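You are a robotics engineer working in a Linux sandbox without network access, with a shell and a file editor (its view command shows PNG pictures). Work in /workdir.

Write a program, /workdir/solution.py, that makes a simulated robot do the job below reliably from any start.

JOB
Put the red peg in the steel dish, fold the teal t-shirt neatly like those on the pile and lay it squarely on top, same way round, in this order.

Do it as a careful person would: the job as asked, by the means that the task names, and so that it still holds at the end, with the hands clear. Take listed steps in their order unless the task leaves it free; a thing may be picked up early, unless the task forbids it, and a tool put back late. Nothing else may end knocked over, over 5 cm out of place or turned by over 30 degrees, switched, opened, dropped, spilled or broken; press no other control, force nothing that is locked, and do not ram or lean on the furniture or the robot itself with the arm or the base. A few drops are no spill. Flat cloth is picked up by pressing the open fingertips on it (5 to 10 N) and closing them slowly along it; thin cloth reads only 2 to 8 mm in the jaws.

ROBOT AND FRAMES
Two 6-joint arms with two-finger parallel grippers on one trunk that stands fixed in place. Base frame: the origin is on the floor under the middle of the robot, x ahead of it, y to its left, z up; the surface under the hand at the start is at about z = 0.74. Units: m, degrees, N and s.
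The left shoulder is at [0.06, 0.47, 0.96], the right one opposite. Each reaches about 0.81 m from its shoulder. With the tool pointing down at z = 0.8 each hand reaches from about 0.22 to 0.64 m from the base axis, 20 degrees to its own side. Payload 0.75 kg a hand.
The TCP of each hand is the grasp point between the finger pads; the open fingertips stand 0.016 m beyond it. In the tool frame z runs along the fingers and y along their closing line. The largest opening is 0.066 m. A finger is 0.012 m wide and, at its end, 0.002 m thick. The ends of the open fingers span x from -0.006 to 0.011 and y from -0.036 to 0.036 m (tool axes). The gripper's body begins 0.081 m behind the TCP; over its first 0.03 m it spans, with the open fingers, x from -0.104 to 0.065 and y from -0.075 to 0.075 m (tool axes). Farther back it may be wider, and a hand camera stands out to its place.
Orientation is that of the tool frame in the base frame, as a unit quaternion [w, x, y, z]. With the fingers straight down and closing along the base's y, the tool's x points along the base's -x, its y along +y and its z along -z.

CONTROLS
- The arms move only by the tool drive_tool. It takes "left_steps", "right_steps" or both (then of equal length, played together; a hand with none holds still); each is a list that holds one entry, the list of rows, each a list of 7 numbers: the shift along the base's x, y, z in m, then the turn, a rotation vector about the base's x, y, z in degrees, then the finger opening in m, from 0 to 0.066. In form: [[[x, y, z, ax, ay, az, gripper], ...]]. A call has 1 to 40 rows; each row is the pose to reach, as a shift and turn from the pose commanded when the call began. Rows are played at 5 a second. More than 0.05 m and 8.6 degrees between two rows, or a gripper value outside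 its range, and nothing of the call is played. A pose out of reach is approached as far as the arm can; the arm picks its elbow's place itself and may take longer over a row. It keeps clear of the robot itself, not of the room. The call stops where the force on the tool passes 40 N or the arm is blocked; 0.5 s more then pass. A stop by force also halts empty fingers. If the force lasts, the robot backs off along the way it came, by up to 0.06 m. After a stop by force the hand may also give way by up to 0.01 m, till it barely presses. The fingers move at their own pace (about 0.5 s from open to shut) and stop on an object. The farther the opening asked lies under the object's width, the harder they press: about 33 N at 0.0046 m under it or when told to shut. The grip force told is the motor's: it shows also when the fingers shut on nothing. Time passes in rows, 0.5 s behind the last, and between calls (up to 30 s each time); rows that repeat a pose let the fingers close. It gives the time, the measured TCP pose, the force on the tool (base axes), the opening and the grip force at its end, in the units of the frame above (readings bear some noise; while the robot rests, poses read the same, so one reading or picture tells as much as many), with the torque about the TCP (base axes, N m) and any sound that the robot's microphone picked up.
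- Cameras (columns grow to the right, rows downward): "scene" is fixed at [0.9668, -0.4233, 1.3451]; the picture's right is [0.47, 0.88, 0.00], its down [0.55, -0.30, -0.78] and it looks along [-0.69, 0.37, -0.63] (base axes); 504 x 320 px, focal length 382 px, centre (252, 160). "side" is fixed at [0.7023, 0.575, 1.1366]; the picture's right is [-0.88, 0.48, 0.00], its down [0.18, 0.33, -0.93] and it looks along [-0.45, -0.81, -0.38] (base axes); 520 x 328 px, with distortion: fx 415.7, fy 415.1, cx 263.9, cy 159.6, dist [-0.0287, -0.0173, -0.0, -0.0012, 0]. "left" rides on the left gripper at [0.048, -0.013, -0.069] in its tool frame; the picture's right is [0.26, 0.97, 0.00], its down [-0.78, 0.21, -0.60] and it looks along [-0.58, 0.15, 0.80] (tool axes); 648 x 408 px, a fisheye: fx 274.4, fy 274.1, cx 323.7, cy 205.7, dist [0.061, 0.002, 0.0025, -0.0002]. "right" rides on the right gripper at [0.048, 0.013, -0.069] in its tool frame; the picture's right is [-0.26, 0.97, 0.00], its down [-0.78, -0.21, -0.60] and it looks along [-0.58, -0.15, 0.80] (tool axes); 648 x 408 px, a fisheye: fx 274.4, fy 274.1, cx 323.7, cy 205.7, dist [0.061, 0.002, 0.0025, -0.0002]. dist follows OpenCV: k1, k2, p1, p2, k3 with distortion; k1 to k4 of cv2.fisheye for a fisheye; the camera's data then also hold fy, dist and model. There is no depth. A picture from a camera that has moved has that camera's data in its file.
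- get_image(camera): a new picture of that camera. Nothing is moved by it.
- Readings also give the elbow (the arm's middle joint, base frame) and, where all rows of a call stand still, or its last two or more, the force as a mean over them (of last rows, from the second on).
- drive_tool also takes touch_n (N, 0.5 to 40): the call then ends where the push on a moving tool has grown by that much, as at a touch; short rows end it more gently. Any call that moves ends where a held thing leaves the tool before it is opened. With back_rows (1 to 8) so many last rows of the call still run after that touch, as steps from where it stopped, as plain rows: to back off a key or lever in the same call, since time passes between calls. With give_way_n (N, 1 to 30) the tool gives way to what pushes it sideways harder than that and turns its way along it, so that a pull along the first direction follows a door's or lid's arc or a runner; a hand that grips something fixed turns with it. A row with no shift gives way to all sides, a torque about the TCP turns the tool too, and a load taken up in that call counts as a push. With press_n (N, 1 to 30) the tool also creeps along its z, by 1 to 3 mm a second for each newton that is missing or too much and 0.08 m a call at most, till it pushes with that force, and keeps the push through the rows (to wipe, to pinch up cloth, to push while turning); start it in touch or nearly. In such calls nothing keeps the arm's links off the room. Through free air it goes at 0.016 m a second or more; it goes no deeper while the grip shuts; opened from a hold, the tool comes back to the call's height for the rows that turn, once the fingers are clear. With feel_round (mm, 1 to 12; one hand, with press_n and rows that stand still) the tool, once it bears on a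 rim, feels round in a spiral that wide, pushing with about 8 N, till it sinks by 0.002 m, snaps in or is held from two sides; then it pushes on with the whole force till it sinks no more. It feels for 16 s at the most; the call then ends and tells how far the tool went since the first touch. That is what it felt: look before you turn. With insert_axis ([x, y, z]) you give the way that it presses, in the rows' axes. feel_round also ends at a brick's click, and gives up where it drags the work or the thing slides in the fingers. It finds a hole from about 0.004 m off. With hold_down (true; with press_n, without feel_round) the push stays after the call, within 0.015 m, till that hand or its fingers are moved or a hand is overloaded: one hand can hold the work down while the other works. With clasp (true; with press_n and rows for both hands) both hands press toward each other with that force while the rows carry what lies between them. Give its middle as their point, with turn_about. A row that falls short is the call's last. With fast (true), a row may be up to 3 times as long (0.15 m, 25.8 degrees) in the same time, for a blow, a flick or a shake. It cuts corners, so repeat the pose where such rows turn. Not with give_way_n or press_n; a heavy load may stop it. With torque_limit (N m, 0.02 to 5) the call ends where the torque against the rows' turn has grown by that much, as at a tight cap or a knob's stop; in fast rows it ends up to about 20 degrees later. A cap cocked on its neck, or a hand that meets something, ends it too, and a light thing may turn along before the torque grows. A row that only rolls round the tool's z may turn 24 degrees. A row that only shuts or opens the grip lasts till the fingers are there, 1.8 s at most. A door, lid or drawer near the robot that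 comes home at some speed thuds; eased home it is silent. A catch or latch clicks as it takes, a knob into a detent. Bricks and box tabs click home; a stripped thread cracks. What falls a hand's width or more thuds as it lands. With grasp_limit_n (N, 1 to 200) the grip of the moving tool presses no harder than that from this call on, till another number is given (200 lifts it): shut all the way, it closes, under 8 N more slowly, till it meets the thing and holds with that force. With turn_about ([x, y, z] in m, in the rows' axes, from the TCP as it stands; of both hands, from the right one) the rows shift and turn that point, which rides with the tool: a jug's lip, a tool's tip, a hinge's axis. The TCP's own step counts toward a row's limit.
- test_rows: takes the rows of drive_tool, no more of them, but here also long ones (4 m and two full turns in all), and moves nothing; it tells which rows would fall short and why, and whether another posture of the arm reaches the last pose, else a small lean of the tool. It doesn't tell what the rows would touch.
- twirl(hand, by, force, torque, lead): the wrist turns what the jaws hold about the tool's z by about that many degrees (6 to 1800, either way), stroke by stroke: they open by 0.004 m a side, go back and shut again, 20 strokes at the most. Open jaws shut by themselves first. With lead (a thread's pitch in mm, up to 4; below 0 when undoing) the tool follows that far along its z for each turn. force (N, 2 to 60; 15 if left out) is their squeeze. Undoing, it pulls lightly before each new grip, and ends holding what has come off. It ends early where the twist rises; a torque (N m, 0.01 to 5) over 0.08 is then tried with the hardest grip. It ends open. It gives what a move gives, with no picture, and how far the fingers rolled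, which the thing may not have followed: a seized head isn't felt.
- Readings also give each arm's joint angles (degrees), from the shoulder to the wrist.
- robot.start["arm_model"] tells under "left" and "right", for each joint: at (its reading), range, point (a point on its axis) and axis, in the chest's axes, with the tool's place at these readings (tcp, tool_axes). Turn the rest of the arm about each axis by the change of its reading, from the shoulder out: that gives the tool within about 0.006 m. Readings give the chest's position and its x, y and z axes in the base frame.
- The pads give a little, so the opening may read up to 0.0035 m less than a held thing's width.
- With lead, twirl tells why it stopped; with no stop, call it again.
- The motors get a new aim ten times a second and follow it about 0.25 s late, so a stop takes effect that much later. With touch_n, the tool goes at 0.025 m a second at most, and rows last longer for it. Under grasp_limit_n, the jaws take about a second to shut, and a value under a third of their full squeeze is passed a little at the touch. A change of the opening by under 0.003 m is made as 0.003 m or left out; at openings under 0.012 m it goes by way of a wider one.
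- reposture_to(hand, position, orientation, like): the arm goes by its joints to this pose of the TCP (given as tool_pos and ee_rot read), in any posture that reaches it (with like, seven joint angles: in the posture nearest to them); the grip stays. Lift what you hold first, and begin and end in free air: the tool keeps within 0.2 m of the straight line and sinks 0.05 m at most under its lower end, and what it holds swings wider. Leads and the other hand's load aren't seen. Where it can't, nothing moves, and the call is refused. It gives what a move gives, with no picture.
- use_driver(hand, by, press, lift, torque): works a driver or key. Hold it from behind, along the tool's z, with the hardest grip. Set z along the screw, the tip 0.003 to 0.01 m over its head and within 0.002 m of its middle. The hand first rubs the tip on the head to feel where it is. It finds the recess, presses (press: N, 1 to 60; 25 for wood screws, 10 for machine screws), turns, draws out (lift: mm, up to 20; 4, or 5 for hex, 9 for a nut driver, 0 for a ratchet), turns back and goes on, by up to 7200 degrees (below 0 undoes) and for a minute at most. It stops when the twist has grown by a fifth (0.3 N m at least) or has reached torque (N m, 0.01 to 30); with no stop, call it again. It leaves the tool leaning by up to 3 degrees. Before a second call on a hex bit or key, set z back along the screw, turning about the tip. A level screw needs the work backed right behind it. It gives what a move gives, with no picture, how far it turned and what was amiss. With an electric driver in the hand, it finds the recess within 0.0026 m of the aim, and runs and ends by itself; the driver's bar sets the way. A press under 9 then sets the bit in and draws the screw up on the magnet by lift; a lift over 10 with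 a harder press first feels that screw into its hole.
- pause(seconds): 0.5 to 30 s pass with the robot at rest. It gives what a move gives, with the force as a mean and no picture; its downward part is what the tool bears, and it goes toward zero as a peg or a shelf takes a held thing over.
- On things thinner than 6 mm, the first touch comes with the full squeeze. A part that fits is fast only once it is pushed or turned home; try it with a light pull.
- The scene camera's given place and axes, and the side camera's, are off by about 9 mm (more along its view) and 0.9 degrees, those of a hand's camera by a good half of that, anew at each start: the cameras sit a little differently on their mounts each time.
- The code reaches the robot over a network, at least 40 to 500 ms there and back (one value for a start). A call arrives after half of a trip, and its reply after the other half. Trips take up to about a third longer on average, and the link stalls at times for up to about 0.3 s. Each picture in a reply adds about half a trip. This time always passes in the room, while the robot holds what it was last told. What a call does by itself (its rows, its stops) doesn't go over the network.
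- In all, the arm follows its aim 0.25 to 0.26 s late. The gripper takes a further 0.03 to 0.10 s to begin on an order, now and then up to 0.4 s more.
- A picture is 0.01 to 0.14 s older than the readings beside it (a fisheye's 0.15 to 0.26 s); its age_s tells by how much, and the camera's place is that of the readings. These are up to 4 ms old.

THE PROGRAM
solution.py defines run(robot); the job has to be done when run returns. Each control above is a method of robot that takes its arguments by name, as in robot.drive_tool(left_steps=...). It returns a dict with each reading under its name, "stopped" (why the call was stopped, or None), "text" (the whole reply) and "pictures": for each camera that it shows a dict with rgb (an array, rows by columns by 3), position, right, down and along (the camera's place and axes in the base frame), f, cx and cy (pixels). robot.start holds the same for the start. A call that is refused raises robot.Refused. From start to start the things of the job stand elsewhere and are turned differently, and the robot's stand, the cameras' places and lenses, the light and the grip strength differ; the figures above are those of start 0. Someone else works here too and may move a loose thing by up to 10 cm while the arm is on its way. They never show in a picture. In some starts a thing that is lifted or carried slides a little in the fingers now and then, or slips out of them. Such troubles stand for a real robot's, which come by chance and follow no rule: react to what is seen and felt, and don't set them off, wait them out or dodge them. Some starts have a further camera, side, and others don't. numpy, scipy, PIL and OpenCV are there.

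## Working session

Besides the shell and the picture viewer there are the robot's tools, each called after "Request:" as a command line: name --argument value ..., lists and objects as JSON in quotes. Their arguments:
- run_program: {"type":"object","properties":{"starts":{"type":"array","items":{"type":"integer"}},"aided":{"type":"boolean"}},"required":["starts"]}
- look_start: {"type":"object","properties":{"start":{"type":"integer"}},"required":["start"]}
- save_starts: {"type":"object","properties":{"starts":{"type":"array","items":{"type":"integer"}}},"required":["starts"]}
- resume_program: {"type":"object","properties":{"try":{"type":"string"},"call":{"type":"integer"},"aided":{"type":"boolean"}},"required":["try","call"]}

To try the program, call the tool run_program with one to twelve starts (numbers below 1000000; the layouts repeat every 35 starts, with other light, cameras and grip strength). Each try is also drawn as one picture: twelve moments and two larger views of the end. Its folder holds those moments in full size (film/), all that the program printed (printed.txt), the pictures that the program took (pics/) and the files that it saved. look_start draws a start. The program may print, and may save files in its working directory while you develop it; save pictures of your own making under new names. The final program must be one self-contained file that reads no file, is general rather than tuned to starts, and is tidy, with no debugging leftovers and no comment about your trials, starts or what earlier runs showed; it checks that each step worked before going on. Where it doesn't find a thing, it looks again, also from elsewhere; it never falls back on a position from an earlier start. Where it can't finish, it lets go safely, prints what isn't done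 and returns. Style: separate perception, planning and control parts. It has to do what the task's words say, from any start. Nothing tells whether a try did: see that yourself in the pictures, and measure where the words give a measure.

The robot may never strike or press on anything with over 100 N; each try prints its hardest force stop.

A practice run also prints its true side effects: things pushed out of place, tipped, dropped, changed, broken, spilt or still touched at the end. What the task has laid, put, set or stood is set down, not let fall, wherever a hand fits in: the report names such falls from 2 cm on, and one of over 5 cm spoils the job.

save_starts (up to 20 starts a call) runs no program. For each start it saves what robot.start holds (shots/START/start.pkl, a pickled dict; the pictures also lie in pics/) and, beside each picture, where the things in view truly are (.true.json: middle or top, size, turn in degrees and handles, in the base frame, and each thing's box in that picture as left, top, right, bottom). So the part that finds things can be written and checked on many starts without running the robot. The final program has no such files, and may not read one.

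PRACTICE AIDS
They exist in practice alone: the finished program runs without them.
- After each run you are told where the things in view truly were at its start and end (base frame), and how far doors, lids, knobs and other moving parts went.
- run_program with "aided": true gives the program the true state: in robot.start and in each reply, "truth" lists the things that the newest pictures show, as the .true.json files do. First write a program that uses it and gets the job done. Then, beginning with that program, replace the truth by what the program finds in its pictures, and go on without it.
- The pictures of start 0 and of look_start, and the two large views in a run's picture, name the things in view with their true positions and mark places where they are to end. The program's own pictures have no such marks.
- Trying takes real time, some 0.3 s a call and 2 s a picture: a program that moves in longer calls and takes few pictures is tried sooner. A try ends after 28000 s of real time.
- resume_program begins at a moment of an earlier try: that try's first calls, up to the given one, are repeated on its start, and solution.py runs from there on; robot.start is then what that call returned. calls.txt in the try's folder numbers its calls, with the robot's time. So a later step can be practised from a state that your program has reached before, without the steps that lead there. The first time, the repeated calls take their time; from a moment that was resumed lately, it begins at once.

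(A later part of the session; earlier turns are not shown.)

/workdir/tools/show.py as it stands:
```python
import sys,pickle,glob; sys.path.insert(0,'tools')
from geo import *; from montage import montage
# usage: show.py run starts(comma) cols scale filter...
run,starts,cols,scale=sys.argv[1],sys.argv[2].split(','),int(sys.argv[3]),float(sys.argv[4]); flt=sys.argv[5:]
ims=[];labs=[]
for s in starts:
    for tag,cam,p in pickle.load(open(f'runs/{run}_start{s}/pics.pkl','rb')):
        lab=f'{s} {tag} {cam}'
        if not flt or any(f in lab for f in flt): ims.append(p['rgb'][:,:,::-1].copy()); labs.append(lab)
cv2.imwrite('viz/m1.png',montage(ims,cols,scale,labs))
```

Request:
run_program --starts '[0,3,6,9,7,11]' --aided true

```text
start 0: the program ran to its end; ended at 38 s after 18 calls; force stops 0; side effects: none; picture: runs/007_start0/film.png
truly, at the start (base frame, m): red peg middle [0.318, -0.205, 0.748], turned -177.0 degrees; tee dish top [0.56, -0.35, 0.744], turned -90.0 degrees; teal t-shirt middle [0.492, 0.151, 0.742], its own corners (two of the hem, then the upper outer ends) [[0.312, -0.07, 0.742], [0.225, 0.252, 0.742], [0.537, 0.425, 0.743], [0.668, -0.062, 0.743]], the middle of its top edge [0.688, 0.204, 0.742], 100% lying open; folded orange t-shirt middle [0.345, -0.433, 0.792], turned -87.0 degrees; folded yellow t-shirt middle [0.358, -0.431, 0.771], turned -86.0 degrees; steel dish middle [0.56, -0.35, 0.754], turned -90.0 degrees; folded red t-shirt middle [0.351, -0.428, 0.75], turned -89.0 degrees; red peg box middle [0.43, -0.605, 0.755], turned -3.0 degrees; yellow laundry soap middle [0.295, -0.605, 0.755], turned 3.0 degrees; green starch box middle [0.42, -0.7, 0.756], turned 1.0 degrees; purple whitener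 bottle middle [0.53, -0.71, 0.775], turned -90.0 degrees
truly, at the end (base frame, m): red peg middle [0.318, -0.205, 0.748], turned -177.0 degrees; tee dish top [0.56, -0.35, 0.744], turned -90.0 degrees; teal t-shirt middle [0.514, 0.116, 0.745], its own corners (two of the hem, then the upper outer ends) [[0.641, -0.12, 0.742], [0.429, -0.098, 0.763], [0.534, 0.22, 0.755], [0.738, 0.215, 0.742]], the middle of its top edge [0.492, 0.318, 0.742], 78% lying open; folded orange t-shirt middle [0.345, -0.433, 0.792], turned -87.0 degrees; folded yellow t-shirt middle [0.358, -0.431, 0.771], turned -86.0 degrees; folded red t-shirt middle [0.351, -0.428, 0.75], turned -89.0 degrees; silver key cap middle [0.295, 0.485, 0.75], turned 180.0 degrees; green key cap middle [0.37, 0.485, 0.75], turned 180.0 degrees; steel dish middle [0.56, -0.35, 0.754], turned -90.0 degrees

start 3: the program ran to its end; ended at 33 s after 18 calls; force stops 0; side effects: none; picture: runs/007_start3/film.png
truly, at the start (base frame, m): red peg middle [0.437, -0.194, 0.748], turned 38.0 degrees; tee dish top [0.56, -0.35, 0.744], turned -90.0 degrees; teal t-shirt middle [0.517, 0.13, 0.742], its own corners (two of the hem, then the upper outer ends) [[0.31, -0.066, 0.742], [0.265, 0.264, 0.742], [0.597, 0.395, 0.743], [0.665, -0.105, 0.743]], the middle of its top edge [0.718, 0.157, 0.742], 100% lying open; folded orange t-shirt middle [0.342, -0.424, 0.792], turned -88.0 degrees; folded yellow t-shirt middle [0.355, -0.423, 0.771], turned -87.0 degrees; folded red t-shirt middle [0.347, -0.42, 0.75], turned -90.0 degrees; steel dish middle [0.56, -0.35, 0.754], turned -90.0 degrees
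truly, at the end (base frame, m): red peg middle [0.437, -0.194, 0.748], turned 38.0 degrees; tee dish top [0.56, -0.35, 0.744], turned -90.0 degrees; teal t-shirt middle [0.511, 0.119, 0.744], its own corners (two of the hem, then the upper outer ends) [[0.64, -0.118, 0.742], [0.471, -0.09, 0.764], [0.529, 0.226, 0.755], [0.736, 0.226, 0.742]], the middle of its top edge [0.486, 0.321, 0.742], 79% lying open; folded orange t-shirt middle [0.342, -0.424, 0.792], turned -88.0 degrees; folded yellow t-shirt middle [0.355, -0.423, 0.771], turned -87.0 degrees; folded red t-shirt middle [0.347, -0.42, 0.75], turned -90.0 degrees; silver key cap middle [0.295, 0.485, 0.75], turned 180.0 degrees; green key cap middle [0.37, 0.485, 0.75], turned 180.0 degrees; steel dish middle [0.56, -0.35, 0.754], turned -90.0 degrees

start 6: the program ran to its end; ended at 33 s after 18 calls; force stops 0; side effects: none; picture: runs/007_start6/film.png
truly, at the start (base frame, m): red peg middle [0.283, -0.172, 0.748], turned -126.0 degrees; tee dish top [0.56, -0.35, 0.744], turned -90.0 degrees; teal t-shirt middle [0.493, 0.182, 0.742], its own corners (two of the hem, then the upper outer ends) [[0.288, -0.016, 0.742], [0.24, 0.314, 0.742], [0.571, 0.448, 0.743], [0.643, -0.052, 0.743]], the middle of its top edge [0.694, 0.211, 0.742], 100% lying open; folded orange t-shirt middle [0.343, -0.39, 0.792], turned -87.0 degrees; folded yellow t-shirt middle [0.356, -0.388, 0.771], turned -86.0 degrees; folded red t-shirt middle [0.349, -0.385, 0.75], turned -88.0 degrees; steel dish middle [0.56, -0.35, 0.754], turned -90.0 degrees; yellow laundry soap middle [0.295, -0.605, 0.755], turned 3.0 degrees; red peg box middle [0.43, -0.605, 0.755], turned -3.0 degrees
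truly, at the end (base frame, m): red peg middle [0.283, -0.172, 0.748], turned -126.0 degrees; tee dish top [0.56, -0.35, 0.744], turned -90.0 degrees; teal t-shirt middle [0.464, 0.136, 0.743], its own corners (two of the hem, then the upper outer ends) [[0.555, -0.13, 0.742], [0.24, -0.031, 0.742], [0.283, 0.333, 0.743], [0.734, 0.176, 0.742]], the middle of its top edge [0.509, 0.319, 0.742], 99% lying open; folded orange t-shirt middle [0.343, -0.39, 0.792], turned -87.0 degrees; folded yellow t-shirt middle [0.356, -0.388, 0.771], turned -86.0 degrees; folded red t-shirt middle [0.349, -0.385, 0.75], turned -88.0 degrees; silver key cap middle [0.295, 0.485, 0.75], turned 180.0 degrees; green key cap middle [0.37, 0.485, 0.75], turned 180.0 degrees; steel dish middle [0.56, -0.35, 0.754], turned -90.0 degrees

start 9: the program ran to its end; ended at 31 s after 18 calls; force stops 0; side effects: none; picture: runs/007_start9/film.png
truly, at the start (base frame, m): red peg middle [0.332, -0.154, 0.748], turned -148.0 degrees; tee dish top [0.51, -0.3, 0.744], turned -90.0 degrees; teal t-shirt middle [0.438, 0.18, 0.742], its own corners (two of the hem, then the upper outer ends) [[0.222, -0.006, 0.742], [0.193, 0.326, 0.742], [0.531, 0.442, 0.743], [0.574, -0.061, 0.743]], the middle of its top edge [0.64, 0.198, 0.742], 100% lying open; folded orange t-shirt middle [0.297, -0.328, 0.792], turned -95.0 degrees; folded yellow t-shirt middle [0.307, -0.334, 0.771], turned -94.0 degrees; folded red t-shirt middle [0.301, -0.33, 0.75], turned -97.0 degrees; steel dish middle [0.51, -0.3, 0.754], turned -90.0 degrees; red peg box middle [0.38, -0.555, 0.755], turned -3.0 degrees; yellow laundry soap middle [0.245, -0.555, 0.755], turned 3.0 degrees
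truly, at the end (base frame, m): red peg middle [0.332, -0.154, 0.748], turned -148.0 degrees; tee dish top [0.51, -0.3, 0.744], turned -90.0 degrees; teal t-shirt middle [0.508, 0.119, 0.744], its own corners (two of the hem, then the upper outer ends) [[0.633, -0.119, 0.742], [0.449, -0.101, 0.759], [0.486, 0.215, 0.773], [0.733, 0.224, 0.742]], the middle of its top edge [0.484, 0.32, 0.742], 78% lying open; folded orange t-shirt middle [0.297, -0.328, 0.792], turned -95.0 degrees; folded yellow t-shirt middle [0.307, -0.334, 0.771], turned -94.0 degrees; folded red t-shirt middle [0.301, -0.33, 0.75], turned -97.0 degrees; steel dish middle [0.51, -0.3, 0.754], turned -90.0 degrees

start 7: the program ran to its end; ended at 34 s after 18 calls; force stops 0; side effects: none; picture: runs/007_start7/film.png
truly, at the start (base frame, m): red peg middle [0.386, -0.184, 0.748], turned 26.0 degrees; tee dish top [0.51, -0.35, 0.744], turned -90.0 degrees; teal t-shirt middle [0.453, 0.11, 0.742], its own corners (two of the hem, then the upper outer ends) [[0.254, -0.095, 0.742], [0.196, 0.233, 0.742], [0.522, 0.378, 0.743], [0.61, -0.118, 0.743]], the middle of its top edge [0.653, 0.145, 0.742], 100% lying open; folded orange t-shirt middle [0.302, -0.422, 0.792], turned -91.0 degrees; folded yellow t-shirt middle [0.313, -0.425, 0.771], turned -90.0 degrees; steel dish middle [0.51, -0.35, 0.754], turned -90.0 degrees; folded red t-shirt middle [0.306, -0.421, 0.75], turned -93.0 degrees; red peg box middle [0.38, -0.605, 0.755], turned -3.0 degrees; yellow laundry soap middle [0.245, -0.605, 0.755], turned 3.0 degrees
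truly, at the end (base frame, m): red peg middle [0.386, -0.184, 0.748], turned 26.0 degrees; tee dish top [0.51, -0.35, 0.744], turned -90.0 degrees; teal t-shirt middle [0.513, 0.122, 0.745], its own corners (two of the hem, then the upper outer ends) [[0.643, -0.114, 0.742], [0.348, -0.053, 0.751], [0.485, 0.192, 0.77], [0.744, 0.227, 0.742]], the middle of its top edge [0.498, 0.322, 0.742], 82% lying open; folded orange t-shirt middle [0.302, -0.422, 0.792], turned -91.0 degrees; folded yellow t-shirt middle [0.313, -0.425, 0.771], turned -90.0 degrees; folded red t-shirt middle [0.306, -0.421, 0.75], turned -93.0 degrees; steel dish middle [0.51, -0.35, 0.754], turned -90.0 degrees; green key cap middle [0.32, 0.485, 0.75], turned 180.0 degrees; silver key cap middle [0.245, 0.485, 0.75], turned 180.0 degrees

start 11: the program ran to its end; ended at 35 s after 18 calls; force stops 0; side effects: none; picture: runs/007_start11/film.png
truly, at the start (base frame, m): red peg middle [0.444, -0.211, 0.748], turned -60.0 degrees; tee dish top [0.56, -0.35, 0.744], turned -90.0 degrees; teal t-shirt middle [0.471, 0.111, 0.742], its own corners (two of the hem, then the upper outer ends) [[0.265, -0.086, 0.742], [0.219, 0.243, 0.742], [0.55, 0.377, 0.743], [0.62, -0.123, 0.743]], the middle of its top edge [0.672, 0.139, 0.742], 100% lying open; folded orange t-shirt middle [0.344, -0.411, 0.792], turned -87.0 degrees; folded yellow t-shirt middle [0.357, -0.41, 0.771], turned -86.0 degrees; folded red t-shirt middle [0.351, -0.407, 0.75], turned -89.0 degrees; steel dish middle [0.56, -0.35, 0.754], turned -90.0 degrees; red peg box middle [0.43, -0.605, 0.755], turned -3.0 degrees; yellow laundry soap middle [0.295, -0.605, 0.755], turned 3.0 degrees
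truly, at the end (base frame, m): red peg middle [0.444, -0.211, 0.748], turned -60.0 degrees; tee dish top [0.56, -0.35, 0.744], turned -90.0 degrees; teal t-shirt middle [0.513, 0.108, 0.746], its own corners (two of the hem, then the upper outer ends) [[0.609, -0.14, 0.742], [0.43, -0.09, 0.764], [0.487, 0.176, 0.773], [0.737, 0.193, 0.742]], the middle of its top edge [0.497, 0.311, 0.742], 72% lying open; folded orange t-shirt middle [0.344, -0.411, 0.792], turned -87.0 degrees; folded yellow t-shirt middle [0.357, -0.41, 0.771], turned -86.0 degrees; folded red t-shirt middle [0.351, -0.407, 0.75], turned -89.0 degrees; silver key cap middle [0.295, 0.485, 0.75], turned 180.0 degrees; green key cap middle [0.37, 0.485, 0.75], turned 180.0 degrees; steel dish middle [0.56, -0.35, 0.754], turned -90.0 degrees
```

```bash
cd /workdir; cut -c1-200 runs/007_start3/log.txt | grep -v ^pic; grep -h -E "FRAME|!!" runs/007_start*/log.txt;  python3 tools/show.py 007 0,3,6,9,7,11 6 0.5 " pinch" " over" "near left" "near right"
```

```text
t=2.6 left tip [0.601 0.214 0.79 ] err [-4.  1. -5.] dR [-1.   1.3 -0. ] F [-18.0, 8.8, 4.0] w 0.0  rt 2
t=2.6 right tip [0.355 0.034 0.786] err [-1. -3. -8.] dR [-0.5 -0.2 -0.2] F [-10.0, -17.4, 2.2] w 0.0  rt 2
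t=10.2 left tip [0.411 0.224 0.805] err [-2. -0.  3.] dR [0.9 0.7 0.6] F [-1.0, 1.2, -10.0] w 0.0  rt 54
t=10.2 right tip [ 0.55  -0.06   0.789] err [ -6.  -6. -16.] dR [-2.3  3.3  1.2] F [-0.3, 0.1, -7.9] w 0.0  rt 54
t=13.4 left tip [0.302 0.168 1.015] err [ 2. -2.  3.] dR [-0.1  0.5 -0.7] F [1.1, -0.7, -8.6] w 0.0659  rt 4
t=13.4 right tip [ 0.299 -0.148  1.019] err [-1.  3.  7.] dR [-3.1  0.5 -0.6] F [1.2, 0.8, -6.7] w 0.0659  rt 4
t=17.3 left tip [0.254 0.197 0.786] err [-2.  7.  0.] dR [0.  1.5 0.1] F [1.9, -1.5, 6.6] w 0.0389  rt 3
t=17.3 right tip [ 0.33  -0.077  0.793] err [4. 2. 8.] dR [ 1.3  1.  -0. ] F [-9.1, -9.6, 4.9] w 0.0396  rt 3
t=18.7 left tip [0.257 0.193 0.746] err [1. 3. 6.] dR [-0.3  0.2 -0. ] F [-7.8, 10.3, 18.2] w 0.0389  rt 7
t=18.7 right tip [ 0.331 -0.078  0.745] err [5. 2. 5.] dR [ 0.9  0.4 -0.1] F [-3.0, -2.8, 5.7] w 0.0396  rt 7
t=21.0 left tip [0.277 0.185 0.746] err [ 2. -5.  6.] dR [-1.3  0.3 -1. ] F [-10.5, 5.1, 12.1] w 0.0022  rt 32
t=21.0 right tip [ 0.345 -0.081  0.743] err [-1. -1.  3.] dR [-0.   1.   0.6] F [-10.7, -8.3, 6.5] w 0.0041  rt 32
t=25.2 left tip [0.506 0.191 0.756] err [ 1.  1. -4.] dR [-0.2  0.5 -0.5] F [-21.2, 7.9, 5.6] w 0.0019  rt 46
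t=25.2 right tip [ 0.433 -0.082  0.76 ] err [-1. -2. -1.] dR [0.1 1.3 0.4] F [-17.6, -10.4, 3.9] w 0.0037  rt 46
t=27.1 left tip [0.508 0.19  0.753] err [ 3.  0. -7.] dR [-0.5  0.1 -0.2] F [11.7, -3.7, -0.4] w 0.0252  rt 13
t=27.1 right tip [ 0.436 -0.081  0.76 ] err [ 2. -1. -1.] dR [0.3 0.8 0.1] F [3.0, 1.0, 2.2] w 0.0248  rt 13
t=28.5 left tip [0.518 0.191 0.842] err [-1.  1. -3.] dR [0.8 1.3 0.3] F [-1.5, 0.0, -8.2] w 0.0252  rt 12
t=28.5 right tip [ 0.452 -0.08   0.843] err [ 2.  1. -2.] dR [-0.9  0.3 -0.3] F [-4.1, -0.6, -7.7] w 0.0248  rt 12
t=31.8 left tip [0.304 0.167 1.023] err [ 4. -4. 11.] dR [ 2.4 -0.6 -0.8] F [1.0, 0.0, -8.7] w 0.0659  rt 5
t=31.8 right tip [ 0.303 -0.146  1.02 ] err [3. 5. 8.] dR [-2.5 -1.3  0.7] F [0.2, -1.0, -9.1] w 0.0659  rt 5
  !! ["left hand out of reach, approached as far as the arm can: row 3 (row 3: the arm would meet the robot's body; short by 0.01 m and 0.0 degrees)"]
```

View /workdir/viz/m1.png

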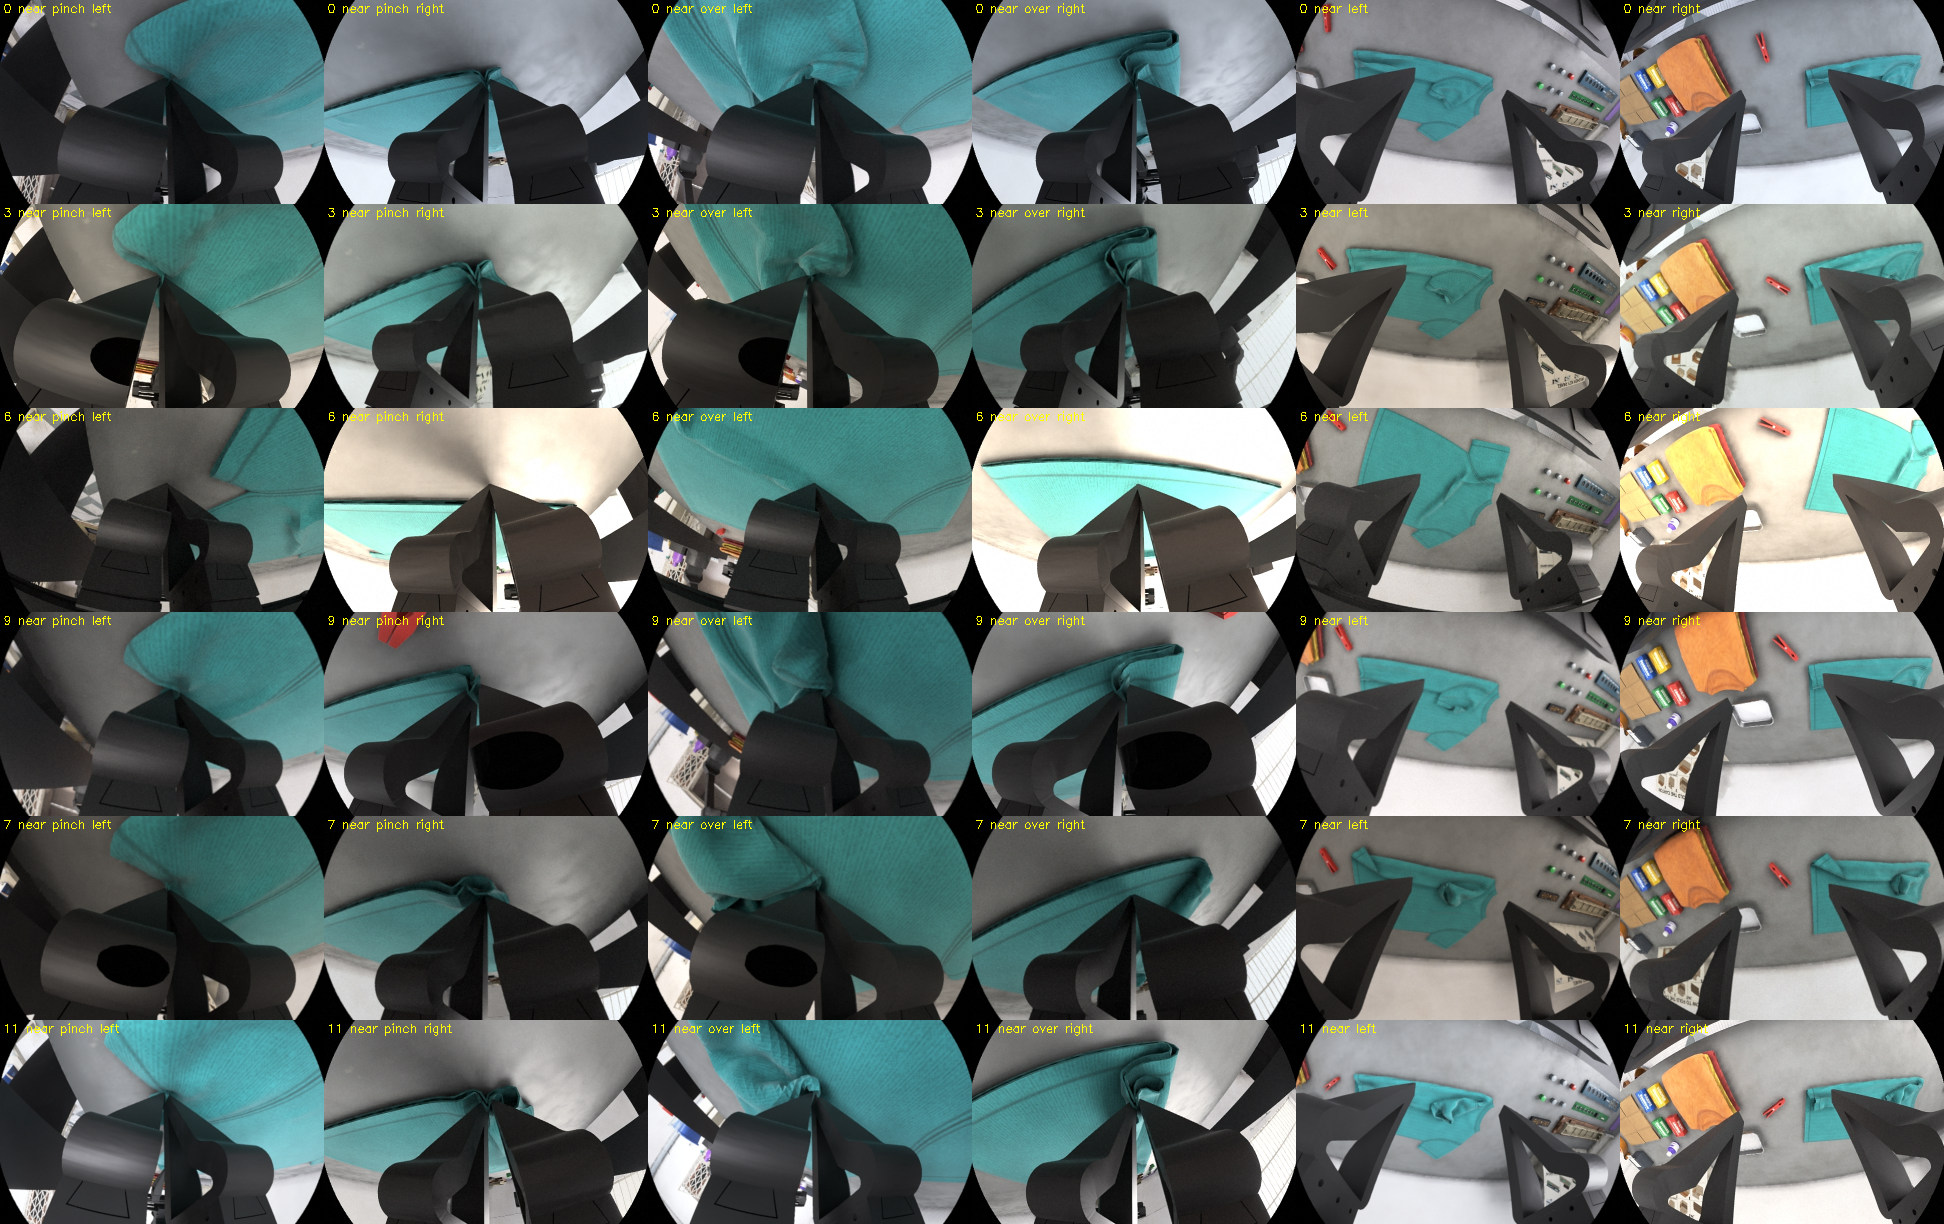

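```bash
cd /workdir; ls; ls dev tools runs; cat dev/lib2.py; cat dev/starts.py; cat dev/fold.py; cat dev/e5.py
```

```text
dev
pics
runs
shots
solution.py
start0
tools
viz
dev:
e1.py
e2.py
e3.py
e4.py
e5.py
fold.py
lib0.py
lib1.py
lib2.py
starts.py

runs:
003_start0
004_start1
004_start2
004_start4
004_start9
005_start0
005_start11
005_start3
005_start6
005_start7
005_start9
006_start0
006_start11
006_start3
006_start4
006_start6
006_start7
006_start9
007_start0
007_start11
007_start3
007_start6
007_start7
007_start9

tools:
dry.py
fitcam.py
geo.py
kin.py
montage.py
show.py
tab.py
import numpy as np, cv2, time, pickle
from scipy.spatial.transform import Rotation as Rot
LOG=open('log.txt','w')
def log(*a): print(*a,file=LOG,flush=True)
R0=np.diag([-1.,1.,-1.]); TIP=np.array([0.0025,0,0.016]); ZT=0.742
def tool_rot(yaw,tilt=0.0,roll=0.0):
    return Rot.from_euler('ZYX',[yaw,-tilt,roll],degrees=True).as_matrix()@R0
def q2m(q): return Rot.from_quat([q[1],q[2],q[3],q[0]]).as_matrix()
def rv(R): return Rot.from_matrix(R).as_rotvec(degrees=True)
def vr(v): return Rot.from_rotvec(v,degrees=True).as_matrix()
def P(xy,z,yaw,tilt=0,g=0.0,roll=0):
    R=tool_rot(yaw,tilt,roll)
    return (np.array([xy[0],xy[1],ZT+z+0.0085*abs(R[2,0])+g/2*abs(R[2,1])])-R@TIP,R,g)
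def rodr(a,th):
    K=np.array([[0,-a[2],a[1]],[a[2],0,-a[0]],[-a[1],a[0],0]]); return np.eye(3)+np.sin(th)*K+(1-np.cos(th))*K@K
class Kin:
    def __init__(s,start,h):
        m=start['arm_model'][h]; k=[0,1,3,4,5,6]; c=np.array(start['chest position'])
        s.at=np.array(m['at'])[k]; s.pt=np.array(m['point'])[k]+c; s.ax=np.array(m['axis'])[k]; s.ax/=np.linalg.norm(s.ax,axis=1)[:,None]
        s.rng=np.array(m['range'])[k]; s.tcp=np.array(m['tcp'])+c; s.R=Rot.from_matrix(np.array(m['tool_axes']).T).as_matrix()
    def fk(s,q):
        R=np.eye(3); t=np.zeros(3); A=[];P=[]
        for a,p,d in zip(s.ax,s.pt,np.radians(q-s.at)):
            A.append(R@a); P.append(R@p+t); Q=rodr(a,d); t=t+R@(p-Q@p); R=R@Q
        x=R@s.tcp+t; A=np.array(A); P=np.array(P)
        return x,R@s.R,np.vstack([np.cross(A,x-P).T,A.T]),A,P
    def ik(s,p,R,q):
        q=np.array(q,float)
        for _ in range(60):
            x,Q,J,_,_=s.fk(q); e=np.r_[p-x,0.2*Rot.from_matrix(R@Q.T).as_rotvec()]
            if np.linalg.norm(e)<1e-5: break
            J=J*np.r_[1,1,1,.2,.2,.2][:,None]
            dq=np.degrees(np.linalg.solve(J.T@J+1e-4*np.eye(6),J.T@e)); dq*=min(1,15/np.abs(dq).max())
            q=np.clip(q+dq,s.rng[:,0],s.rng[:,1])
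        return q,np.linalg.norm(e)
def joints(r,h): return np.array(r[h+'_joint angles'])[[0,1,3,4,5,6]]

BODY=np.array([[x,y,z] for x,yy in((-0.104,0.04),(-0.03,0.075),(0.065,0.075)) for y in(-yy,yy) for z in(-0.081,-0.111)])
LAG=np.array([0.25,1.1,0.9,0.7,0.6,0.5])
STD=('clock','left_','right_','chest','left joints','right joints')
class Ctl:
    def __init__(s,robot):
        s.robot=robot; s.r=robot.start; s.pics=[]; H=('left','right')
        s.cmd={h:(*s.pose(h),min(0.066,s.r[h+'_width'])) for h in H}
        s.sent={h:s.pose(h) for h in H}; s.K={h:Kin(robot.start,h) for h in H}
        s.q={h:joints(s.r,h) for h in H}; s.lag={h:np.zeros(6) for h in H}
    def pose(s,h): return np.array(s.r[h+'_tool_pos'],float),q2m(s.r[h+'_ee_rot'])
    def tip(s,h): p,R=s.pose(h); return p+R@TIP
    def lead(s,h,row):
        p,R,g=row; q,e=s.K[h].ik(p,R,s.q[h])
        if e>0.002 or q[1]>67.5 or q[2]<12: log('  UNREACHABLE',h,np.round(p,3),round(e,3),q.round())
        B=p+BODY@R.T
        if ((B[:,0]<0.162)&(B[:,2]<0.905)).any(): log('  PLATE',h,np.round(p,3))
        if B[:,2].min()<0.765: log('  TABLE',h,np.round(p,3))
        s.lag[h]=np.clip(s.lag[h]+2.0*(q-s.q[h]),-LAG,LAG); s.q[h]=q
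        d=s.K[h].fk(q)[2]@np.radians(s.lag[h])
        return p+d[:3],Rot.from_rotvec(d[3:]).as_matrix()@R,g
    def go(s,step=0.03,turn=6.0,n=1,contact=False,**ways):
        kw={k:ways.pop(k) for k in list(ways) if k not in('left','right')}
        ways={h:[s.cmd[h]]+(w if isinstance(w,list) else [w]) for h,w in ways.items()}
        rows={h:[] for h in ways}
        for i in range(len(next(iter(ways.values())))-1):
            m=n
            for h,w in ways.items():
                m=max(m,int(np.ceil(np.linalg.norm(w[i+1][0]-w[i][0])/step-1e-6)),int(np.ceil(np.linalg.norm(rv(w[i+1][1]@w[i][1].T))/turn-1e-6)))
            for h,w in ways.items():
                (p0,Ra,g0),(p1,Rb,g1)=w[i],w[i+1]; v=rv(Rb@Ra.T)
                rows[h]+=[(p0+(p1-p0)*k/m,vr(v*k/m)@Ra,g0+(g1-g0)*k/m) for k in range(1,m+1)]
        N=len(next(iter(rows.values())))
        for i in range(0,N,40):
            led={}
            for h,p in rows.items():
                led[h]=[]; p0,Ra=s.sent[h]
                for row in p[i:i+40]:
                    q,R,g=s.lead(h,row); d=q-p0; v=rv(R@Ra.T)
                    p0=p0+d*min(1,0.049/max(1e-9,np.linalg.norm(d))); Ra=vr(v*min(1,8.4/max(1e-9,np.linalg.norm(v))))@Ra
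                    led[h].append((p0,Ra,g))
            args={h+'_steps':[[[*map(float,q-s.sent[h][0]),*map(float,rv(R@s.sent[h][1].T)),float(np.clip(g,0,0.066))] for q,R,g in p]] for h,p in led.items()}
            t=time.time(); s.r=s.robot.drive_tool(**args,**kw)
            extra=[l for l in s.r['text'].split('\n') if not l.startswith(STD)]
            for h,p in rows.items():
                s.cmd[h]=p[i:i+40][-1]; s.sent[h]=led[h][-1][:2]; q,R,g=s.cmd[h]; m,Rm=s.pose(h)
                log(f"t={s.r['clock']:.1f} {h} tip {np.round(s.tip(h),3)} err {np.round((m-q)*1000)} dR {np.round(rv(Rm@R.T),1)} F {s.r[h+'_wrist_force']} w {s.r[h+'_width']} {kw or ''} rt {time.time()-t:.0f}")
            if extra: log('  !!',extra)
            cut=s.r['stopped'] or any('reach' in l for l in extra)
            for h in rows:
                if cut: s.cmd[h]=(*s.pose(h),s.cmd[h][2]); s.q[h]=joints(s.r,h)
                if cut or not contact:
                    m,Rm=s.pose(h); d=s.K[h].fk(s.q[h])[2]@np.radians(s.lag[h])
                    k=1.0 if cut else 0.6
                    s.sent[h]=(s.sent[h][0]+k*(m+d[:3]-s.sent[h][0]),vr(k*rv(Rot.from_rotvec(d[3:]).as_matrix()@Rm@s.sent[h][1].T))@s.sent[h][1])
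            if cut: break
        return s.r
    def off(s,h,d=(0,0,0),g=None):
        p,R,g0=s.cmd[h]; return (p+np.array(d),R,g0 if g is None else g)
    def look(s,cam,tag=''):
        r=s.robot.get_image(camera=cam); s.last=r; p=r['pictures'][cam]; s.pics.append((tag,cam,p))
        sh=truth(r,'teal t-shirt')
        if sh: s.sh=sh; log('pic',tag,cam,{k:v for k,v in sh.items() if k not in('name','corners','box')})
        return p
    def save(s): pickle.dump(s.pics,open('pics.pkl','wb'))
    def pinch(s,spots,depth=0.018,rows=8):
        s.go(**{h:P(xy,0.04,y,t,g) for h,(xy,y,t,g) in spots.items()})
        s.go(**{h:P(xy,-depth,y,t,g) for h,(xy,y,t,g) in spots.items()},step=0.015)
        s.go(**{h:s.off(h,(0,0,-0.001),0.0) for h in spots},n=rows)
def truth(r,name):
    for t in r.get('truth',[]):
        if t['name']==name: return t
class Frame:
    def __init__(s,o,ang): s.o=np.array(o[:2]); s.ang=ang; a=np.radians(ang); s.u=np.array([np.cos(a),np.sin(a)]); s.v=np.array([-s.u[1],s.u[0]])
    def __call__(s,a,b): return s.o+a*s.u+b*s.v
def frame(sh):
    oc=np.array(sh['own_corners'])[:,:2]; hem=(oc[0]+oc[1])/2; u=np.array(sh['neck'][:2])-hem
    return Frame(hem,np.degrees(np.arctan2(u[1],u[0])))
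def which(robot):
    return min(STARTS,key=lambda k:np.abs(np.array(STARTS[k])-robot.start['left_tool_pos']).sum())

def both(c,W,**kw): c.go(left=[w[0] for w in W],right=[w[1] for w in W],**kw)
SH={'left':np.array([0.06,0.47]),'right':np.array([0.06,-0.47])}
def poke(h,xy,z,yaw,g=0.0):
    d=np.array(xy)-SH[h]; r=np.linalg.norm(d); d/=r
    t=np.degrees(np.arcsin(np.clip((r-0.54)/0.2,0,0.75)))
    R=vr(t*np.array([d[1],-d[0],0]))@tool_rot(yaw)
    return (np.array([xy[0],xy[1],ZT+z+0.0085*abs(R[2,0])+g/2*abs(R[2,1])])-R@TIP,R,g)
def slide(c,F,G,A,B,yl,yr,n=16,depth=0.004,z0=0.0,stretch=0.008,mid=0.24):
    e=np.subtract(A,B); e=e/np.linalg.norm(e)*stretch/2
    def at(w,z):
        H=Frame(F(mid,0)+(G(mid,0)-F(mid,0))*w,F.ang+(G.ang-F.ang)*w); d=H.ang-F.ang
        return poke('left',H(A[0]-mid+e[0]*w,A[1]+e[1]*w),z,yl+d),poke('right',H(B[0]-mid-e[0]*w,B[1]-e[1]*w),z,yr+d)
    both(c,[at(0,0.05+z0)],step=0.045,turn=8)
    both(c,[at(0,0.02+z0),at(0,0.005+z0),at(0,z0-depth),at(0,z0-depth)]+[at(w,z0-depth) for w in np.linspace(0,1,n+1)[1:]]+[at(1,z0-depth)]+[at(1,z0+0.06)])
def survey(c,tag,l=(0.30,0.17),r=(0.30,-0.15),cams=('left','right','scene')):
    c.go(left=P(l,0.27,0,0,0.066),right=P(r,0.27,0,0,0.066),step=0.045,turn=8)
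    for k in cams: c.look(k,tag)
STARTS={0: [0.3469, 0.0693, 0.9928], 1: [0.3468, 0.0726, 1.0203], 2: [0.3503, 0.0504, 0.9745], 3: [0.2788, 0.0801, 1.054], 4: [0.3472, 0.0653, 0.9766], 5: [0.3195, 0.1537, 1.0236], 6: [0.2854, 0.0528, 1.0471], 7: [0.3387, 0.1024, 0.9903], 8: [0.3422, 0.0919, 1.0206], 9: [0.2789, 0.0816, 1.0642], 10: [0.3334, 0.1193, 1.0125], 11: [0.3466, 0.0721, 0.9772], 12: [0.3401, 0.1005, 1.0434], 13: [0.284, 0.0589, 1.0501], 14: [0.3474, 0.0699, 1.0056], 15: [0.3358, 0.1119, 1.0131], 16: [0.2803, 0.0748, 1.0675], 17: [0.285, 0.0529, 1.0643], 18: [0.2782, 0.0835, 1.0711], 19: [0.2838, 0.0586, 1.0581], 20: [0.3393, 0.1035, 1.0387], 21: [0.3369, 0.1095, 1.0278], 22: [0.3305, 0.1272, 1.0102], 23: [0.3305, 0.1269, 1.0238], 24: [0.3465, 0.0721, 0.986], 25: [0.3277, 0.1355, 1.0549], 26: [0.278, 0.0834, 1.0532], 27: [0.2805, 0.0725, 1.0671], 28: [0.3379, 0.1042, 0.9874], 29: [0.3492, 0.059, 1.0226], 30: [0.3807, 0.1737, 0.9888], 31: [0.3465, 0.0744, 1.0371], 32: [0.2766, 0.0873, 1.0732], 33: [0.3433, 0.0883, 1.0069], 34: [0.3507, 0.0489, 1.032]}
def sidefold(c,F,sg,V,tag):
    w=V.get('w',0.0945); g=V.get('g',0.04); bite=V.get('bite',0.028); hf=V.get('hf',0.75); z1=V.get('z1',0.015)
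    spots={'left':(0.30,0.237),'right':(V.get('sh',0.03),0.167)}
    Y={'left':F.ang-180,'right':F.ang}; T=V['tilt']
    def pose(h,t,z,gg,lean):
        roll=lean*sg*(1 if h=='right' else -1)
        return P(F(spots[h][0],sg*t),z,Y[h],T[h],gg,roll)
    tin={h:spots[h][1]-bite for h in spots}
    c.go(**{h:pose(h,tin[h]+g/2,0.04,g,0) for h in spots},step=0.045,turn=8)
    c.go(**{h:pose(h,tin[h]+g/2,-0.006,g,0) for h in spots},step=0.015,contact=True)
    keep=V.get('keep',1.0)
    tc={h:tin[h]+g/2*(1-keep) for h in spots}
    c.go(**{h:pose(h,tc[h],-0.006,0,0) for h in spots},n=8,contact=True)
    if V.get('pics',1): c.look('left',tag+' pinch'); c.look('right',tag+' pinch')
    ways={h:[] for h in spots}; n=12
    for k in range(1,n+1):
        th=np.pi*k/n; u=(1-np.cos(th))/2
        for h in spots:
            r=tin[h]-w
            ways[h].append(pose(h,w+r*np.cos(th)+(tc[h]-tin[h])*(1-u)-V.get('over',0.0)*u,z1*u+0.004*(1-u)+hf*r*np.sin(th),0,V.get('lean',0)*u))
    c.go(**ways)
    if V.get('pics',1): c.look('left',tag+' over'); c.look('right',tag+' over')
    c.go(**{h:c.off(h,g=0.025) for h in spots},n=1)
    d=np.r_[-sg*F.v*0.015,0.035]
    c.go(**{h:[c.off(h,d),c.off(h,d+[0,0,0.05])] for h in spots})
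def pose_from(c,G,pts):
    if getattr(c.robot,'fake',0): return G
    T={'hr':(0,-0.1665),'hl':(0,0.1665),'sl':(0.3465,0.2525),'sr':(0.3465,-0.2525),'n':(0.4343,0)}
    oc=c.sh['own_corners']; M={'hr':oc[0],'hl':oc[1],'sl':oc[2],'sr':oc[3],'n':c.sh['neck']}
    a=np.array([T[k] for k in pts]); b=np.array([M[k][:2] for k in pts]); A=a-a.mean(0); B=b-b.mean(0)
    ang=np.degrees(np.arctan2((A[:,0]*B[:,1]-A[:,1]*B[:,0]).sum(),(A*B).sum()))
    F=Frame((0,0),ang); F.o=b.mean(0)-F(*a.mean(0))
    log('FRAME',F.o.round(3),round(ang,1),'wanted',G.o,G.ang,{k:(round(float((M[k][:2]-F.o)@F.u),3),round(float((M[k][:2]-F.o)@F.v),3),M[k][2]) for k in M})
    return F
def run(robot):
    c=Ctl(robot); F=frame(truth(robot.start,'teal t-shirt')); k=which(robot)
    V={0:{},3:{'lean':20},6:{'keep':0.0},9:{'lean':20,'hf':0.5,'z1':0.008},7:{'lean':20,'bite':0.02},11:{'lean':20,'over':0.01,'hf':1.0}}.get(k)
    try:
        G=Frame((0.485,-0.11),90)
        slide(c,F,G,(0.33,0.07),(0.06,-0.07),-40,10)
        survey(c,'rot',cams=('left',)); F=pose_from(c,G,['hr','hl','sl','sr','n'])
        V['tilt']={'left':25,'right':25}
        sidefold(c,F,1,V,'near')
        survey(c,'near'); pose_from(c,G,['hr','sr','n'])
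    finally: c.save()
```

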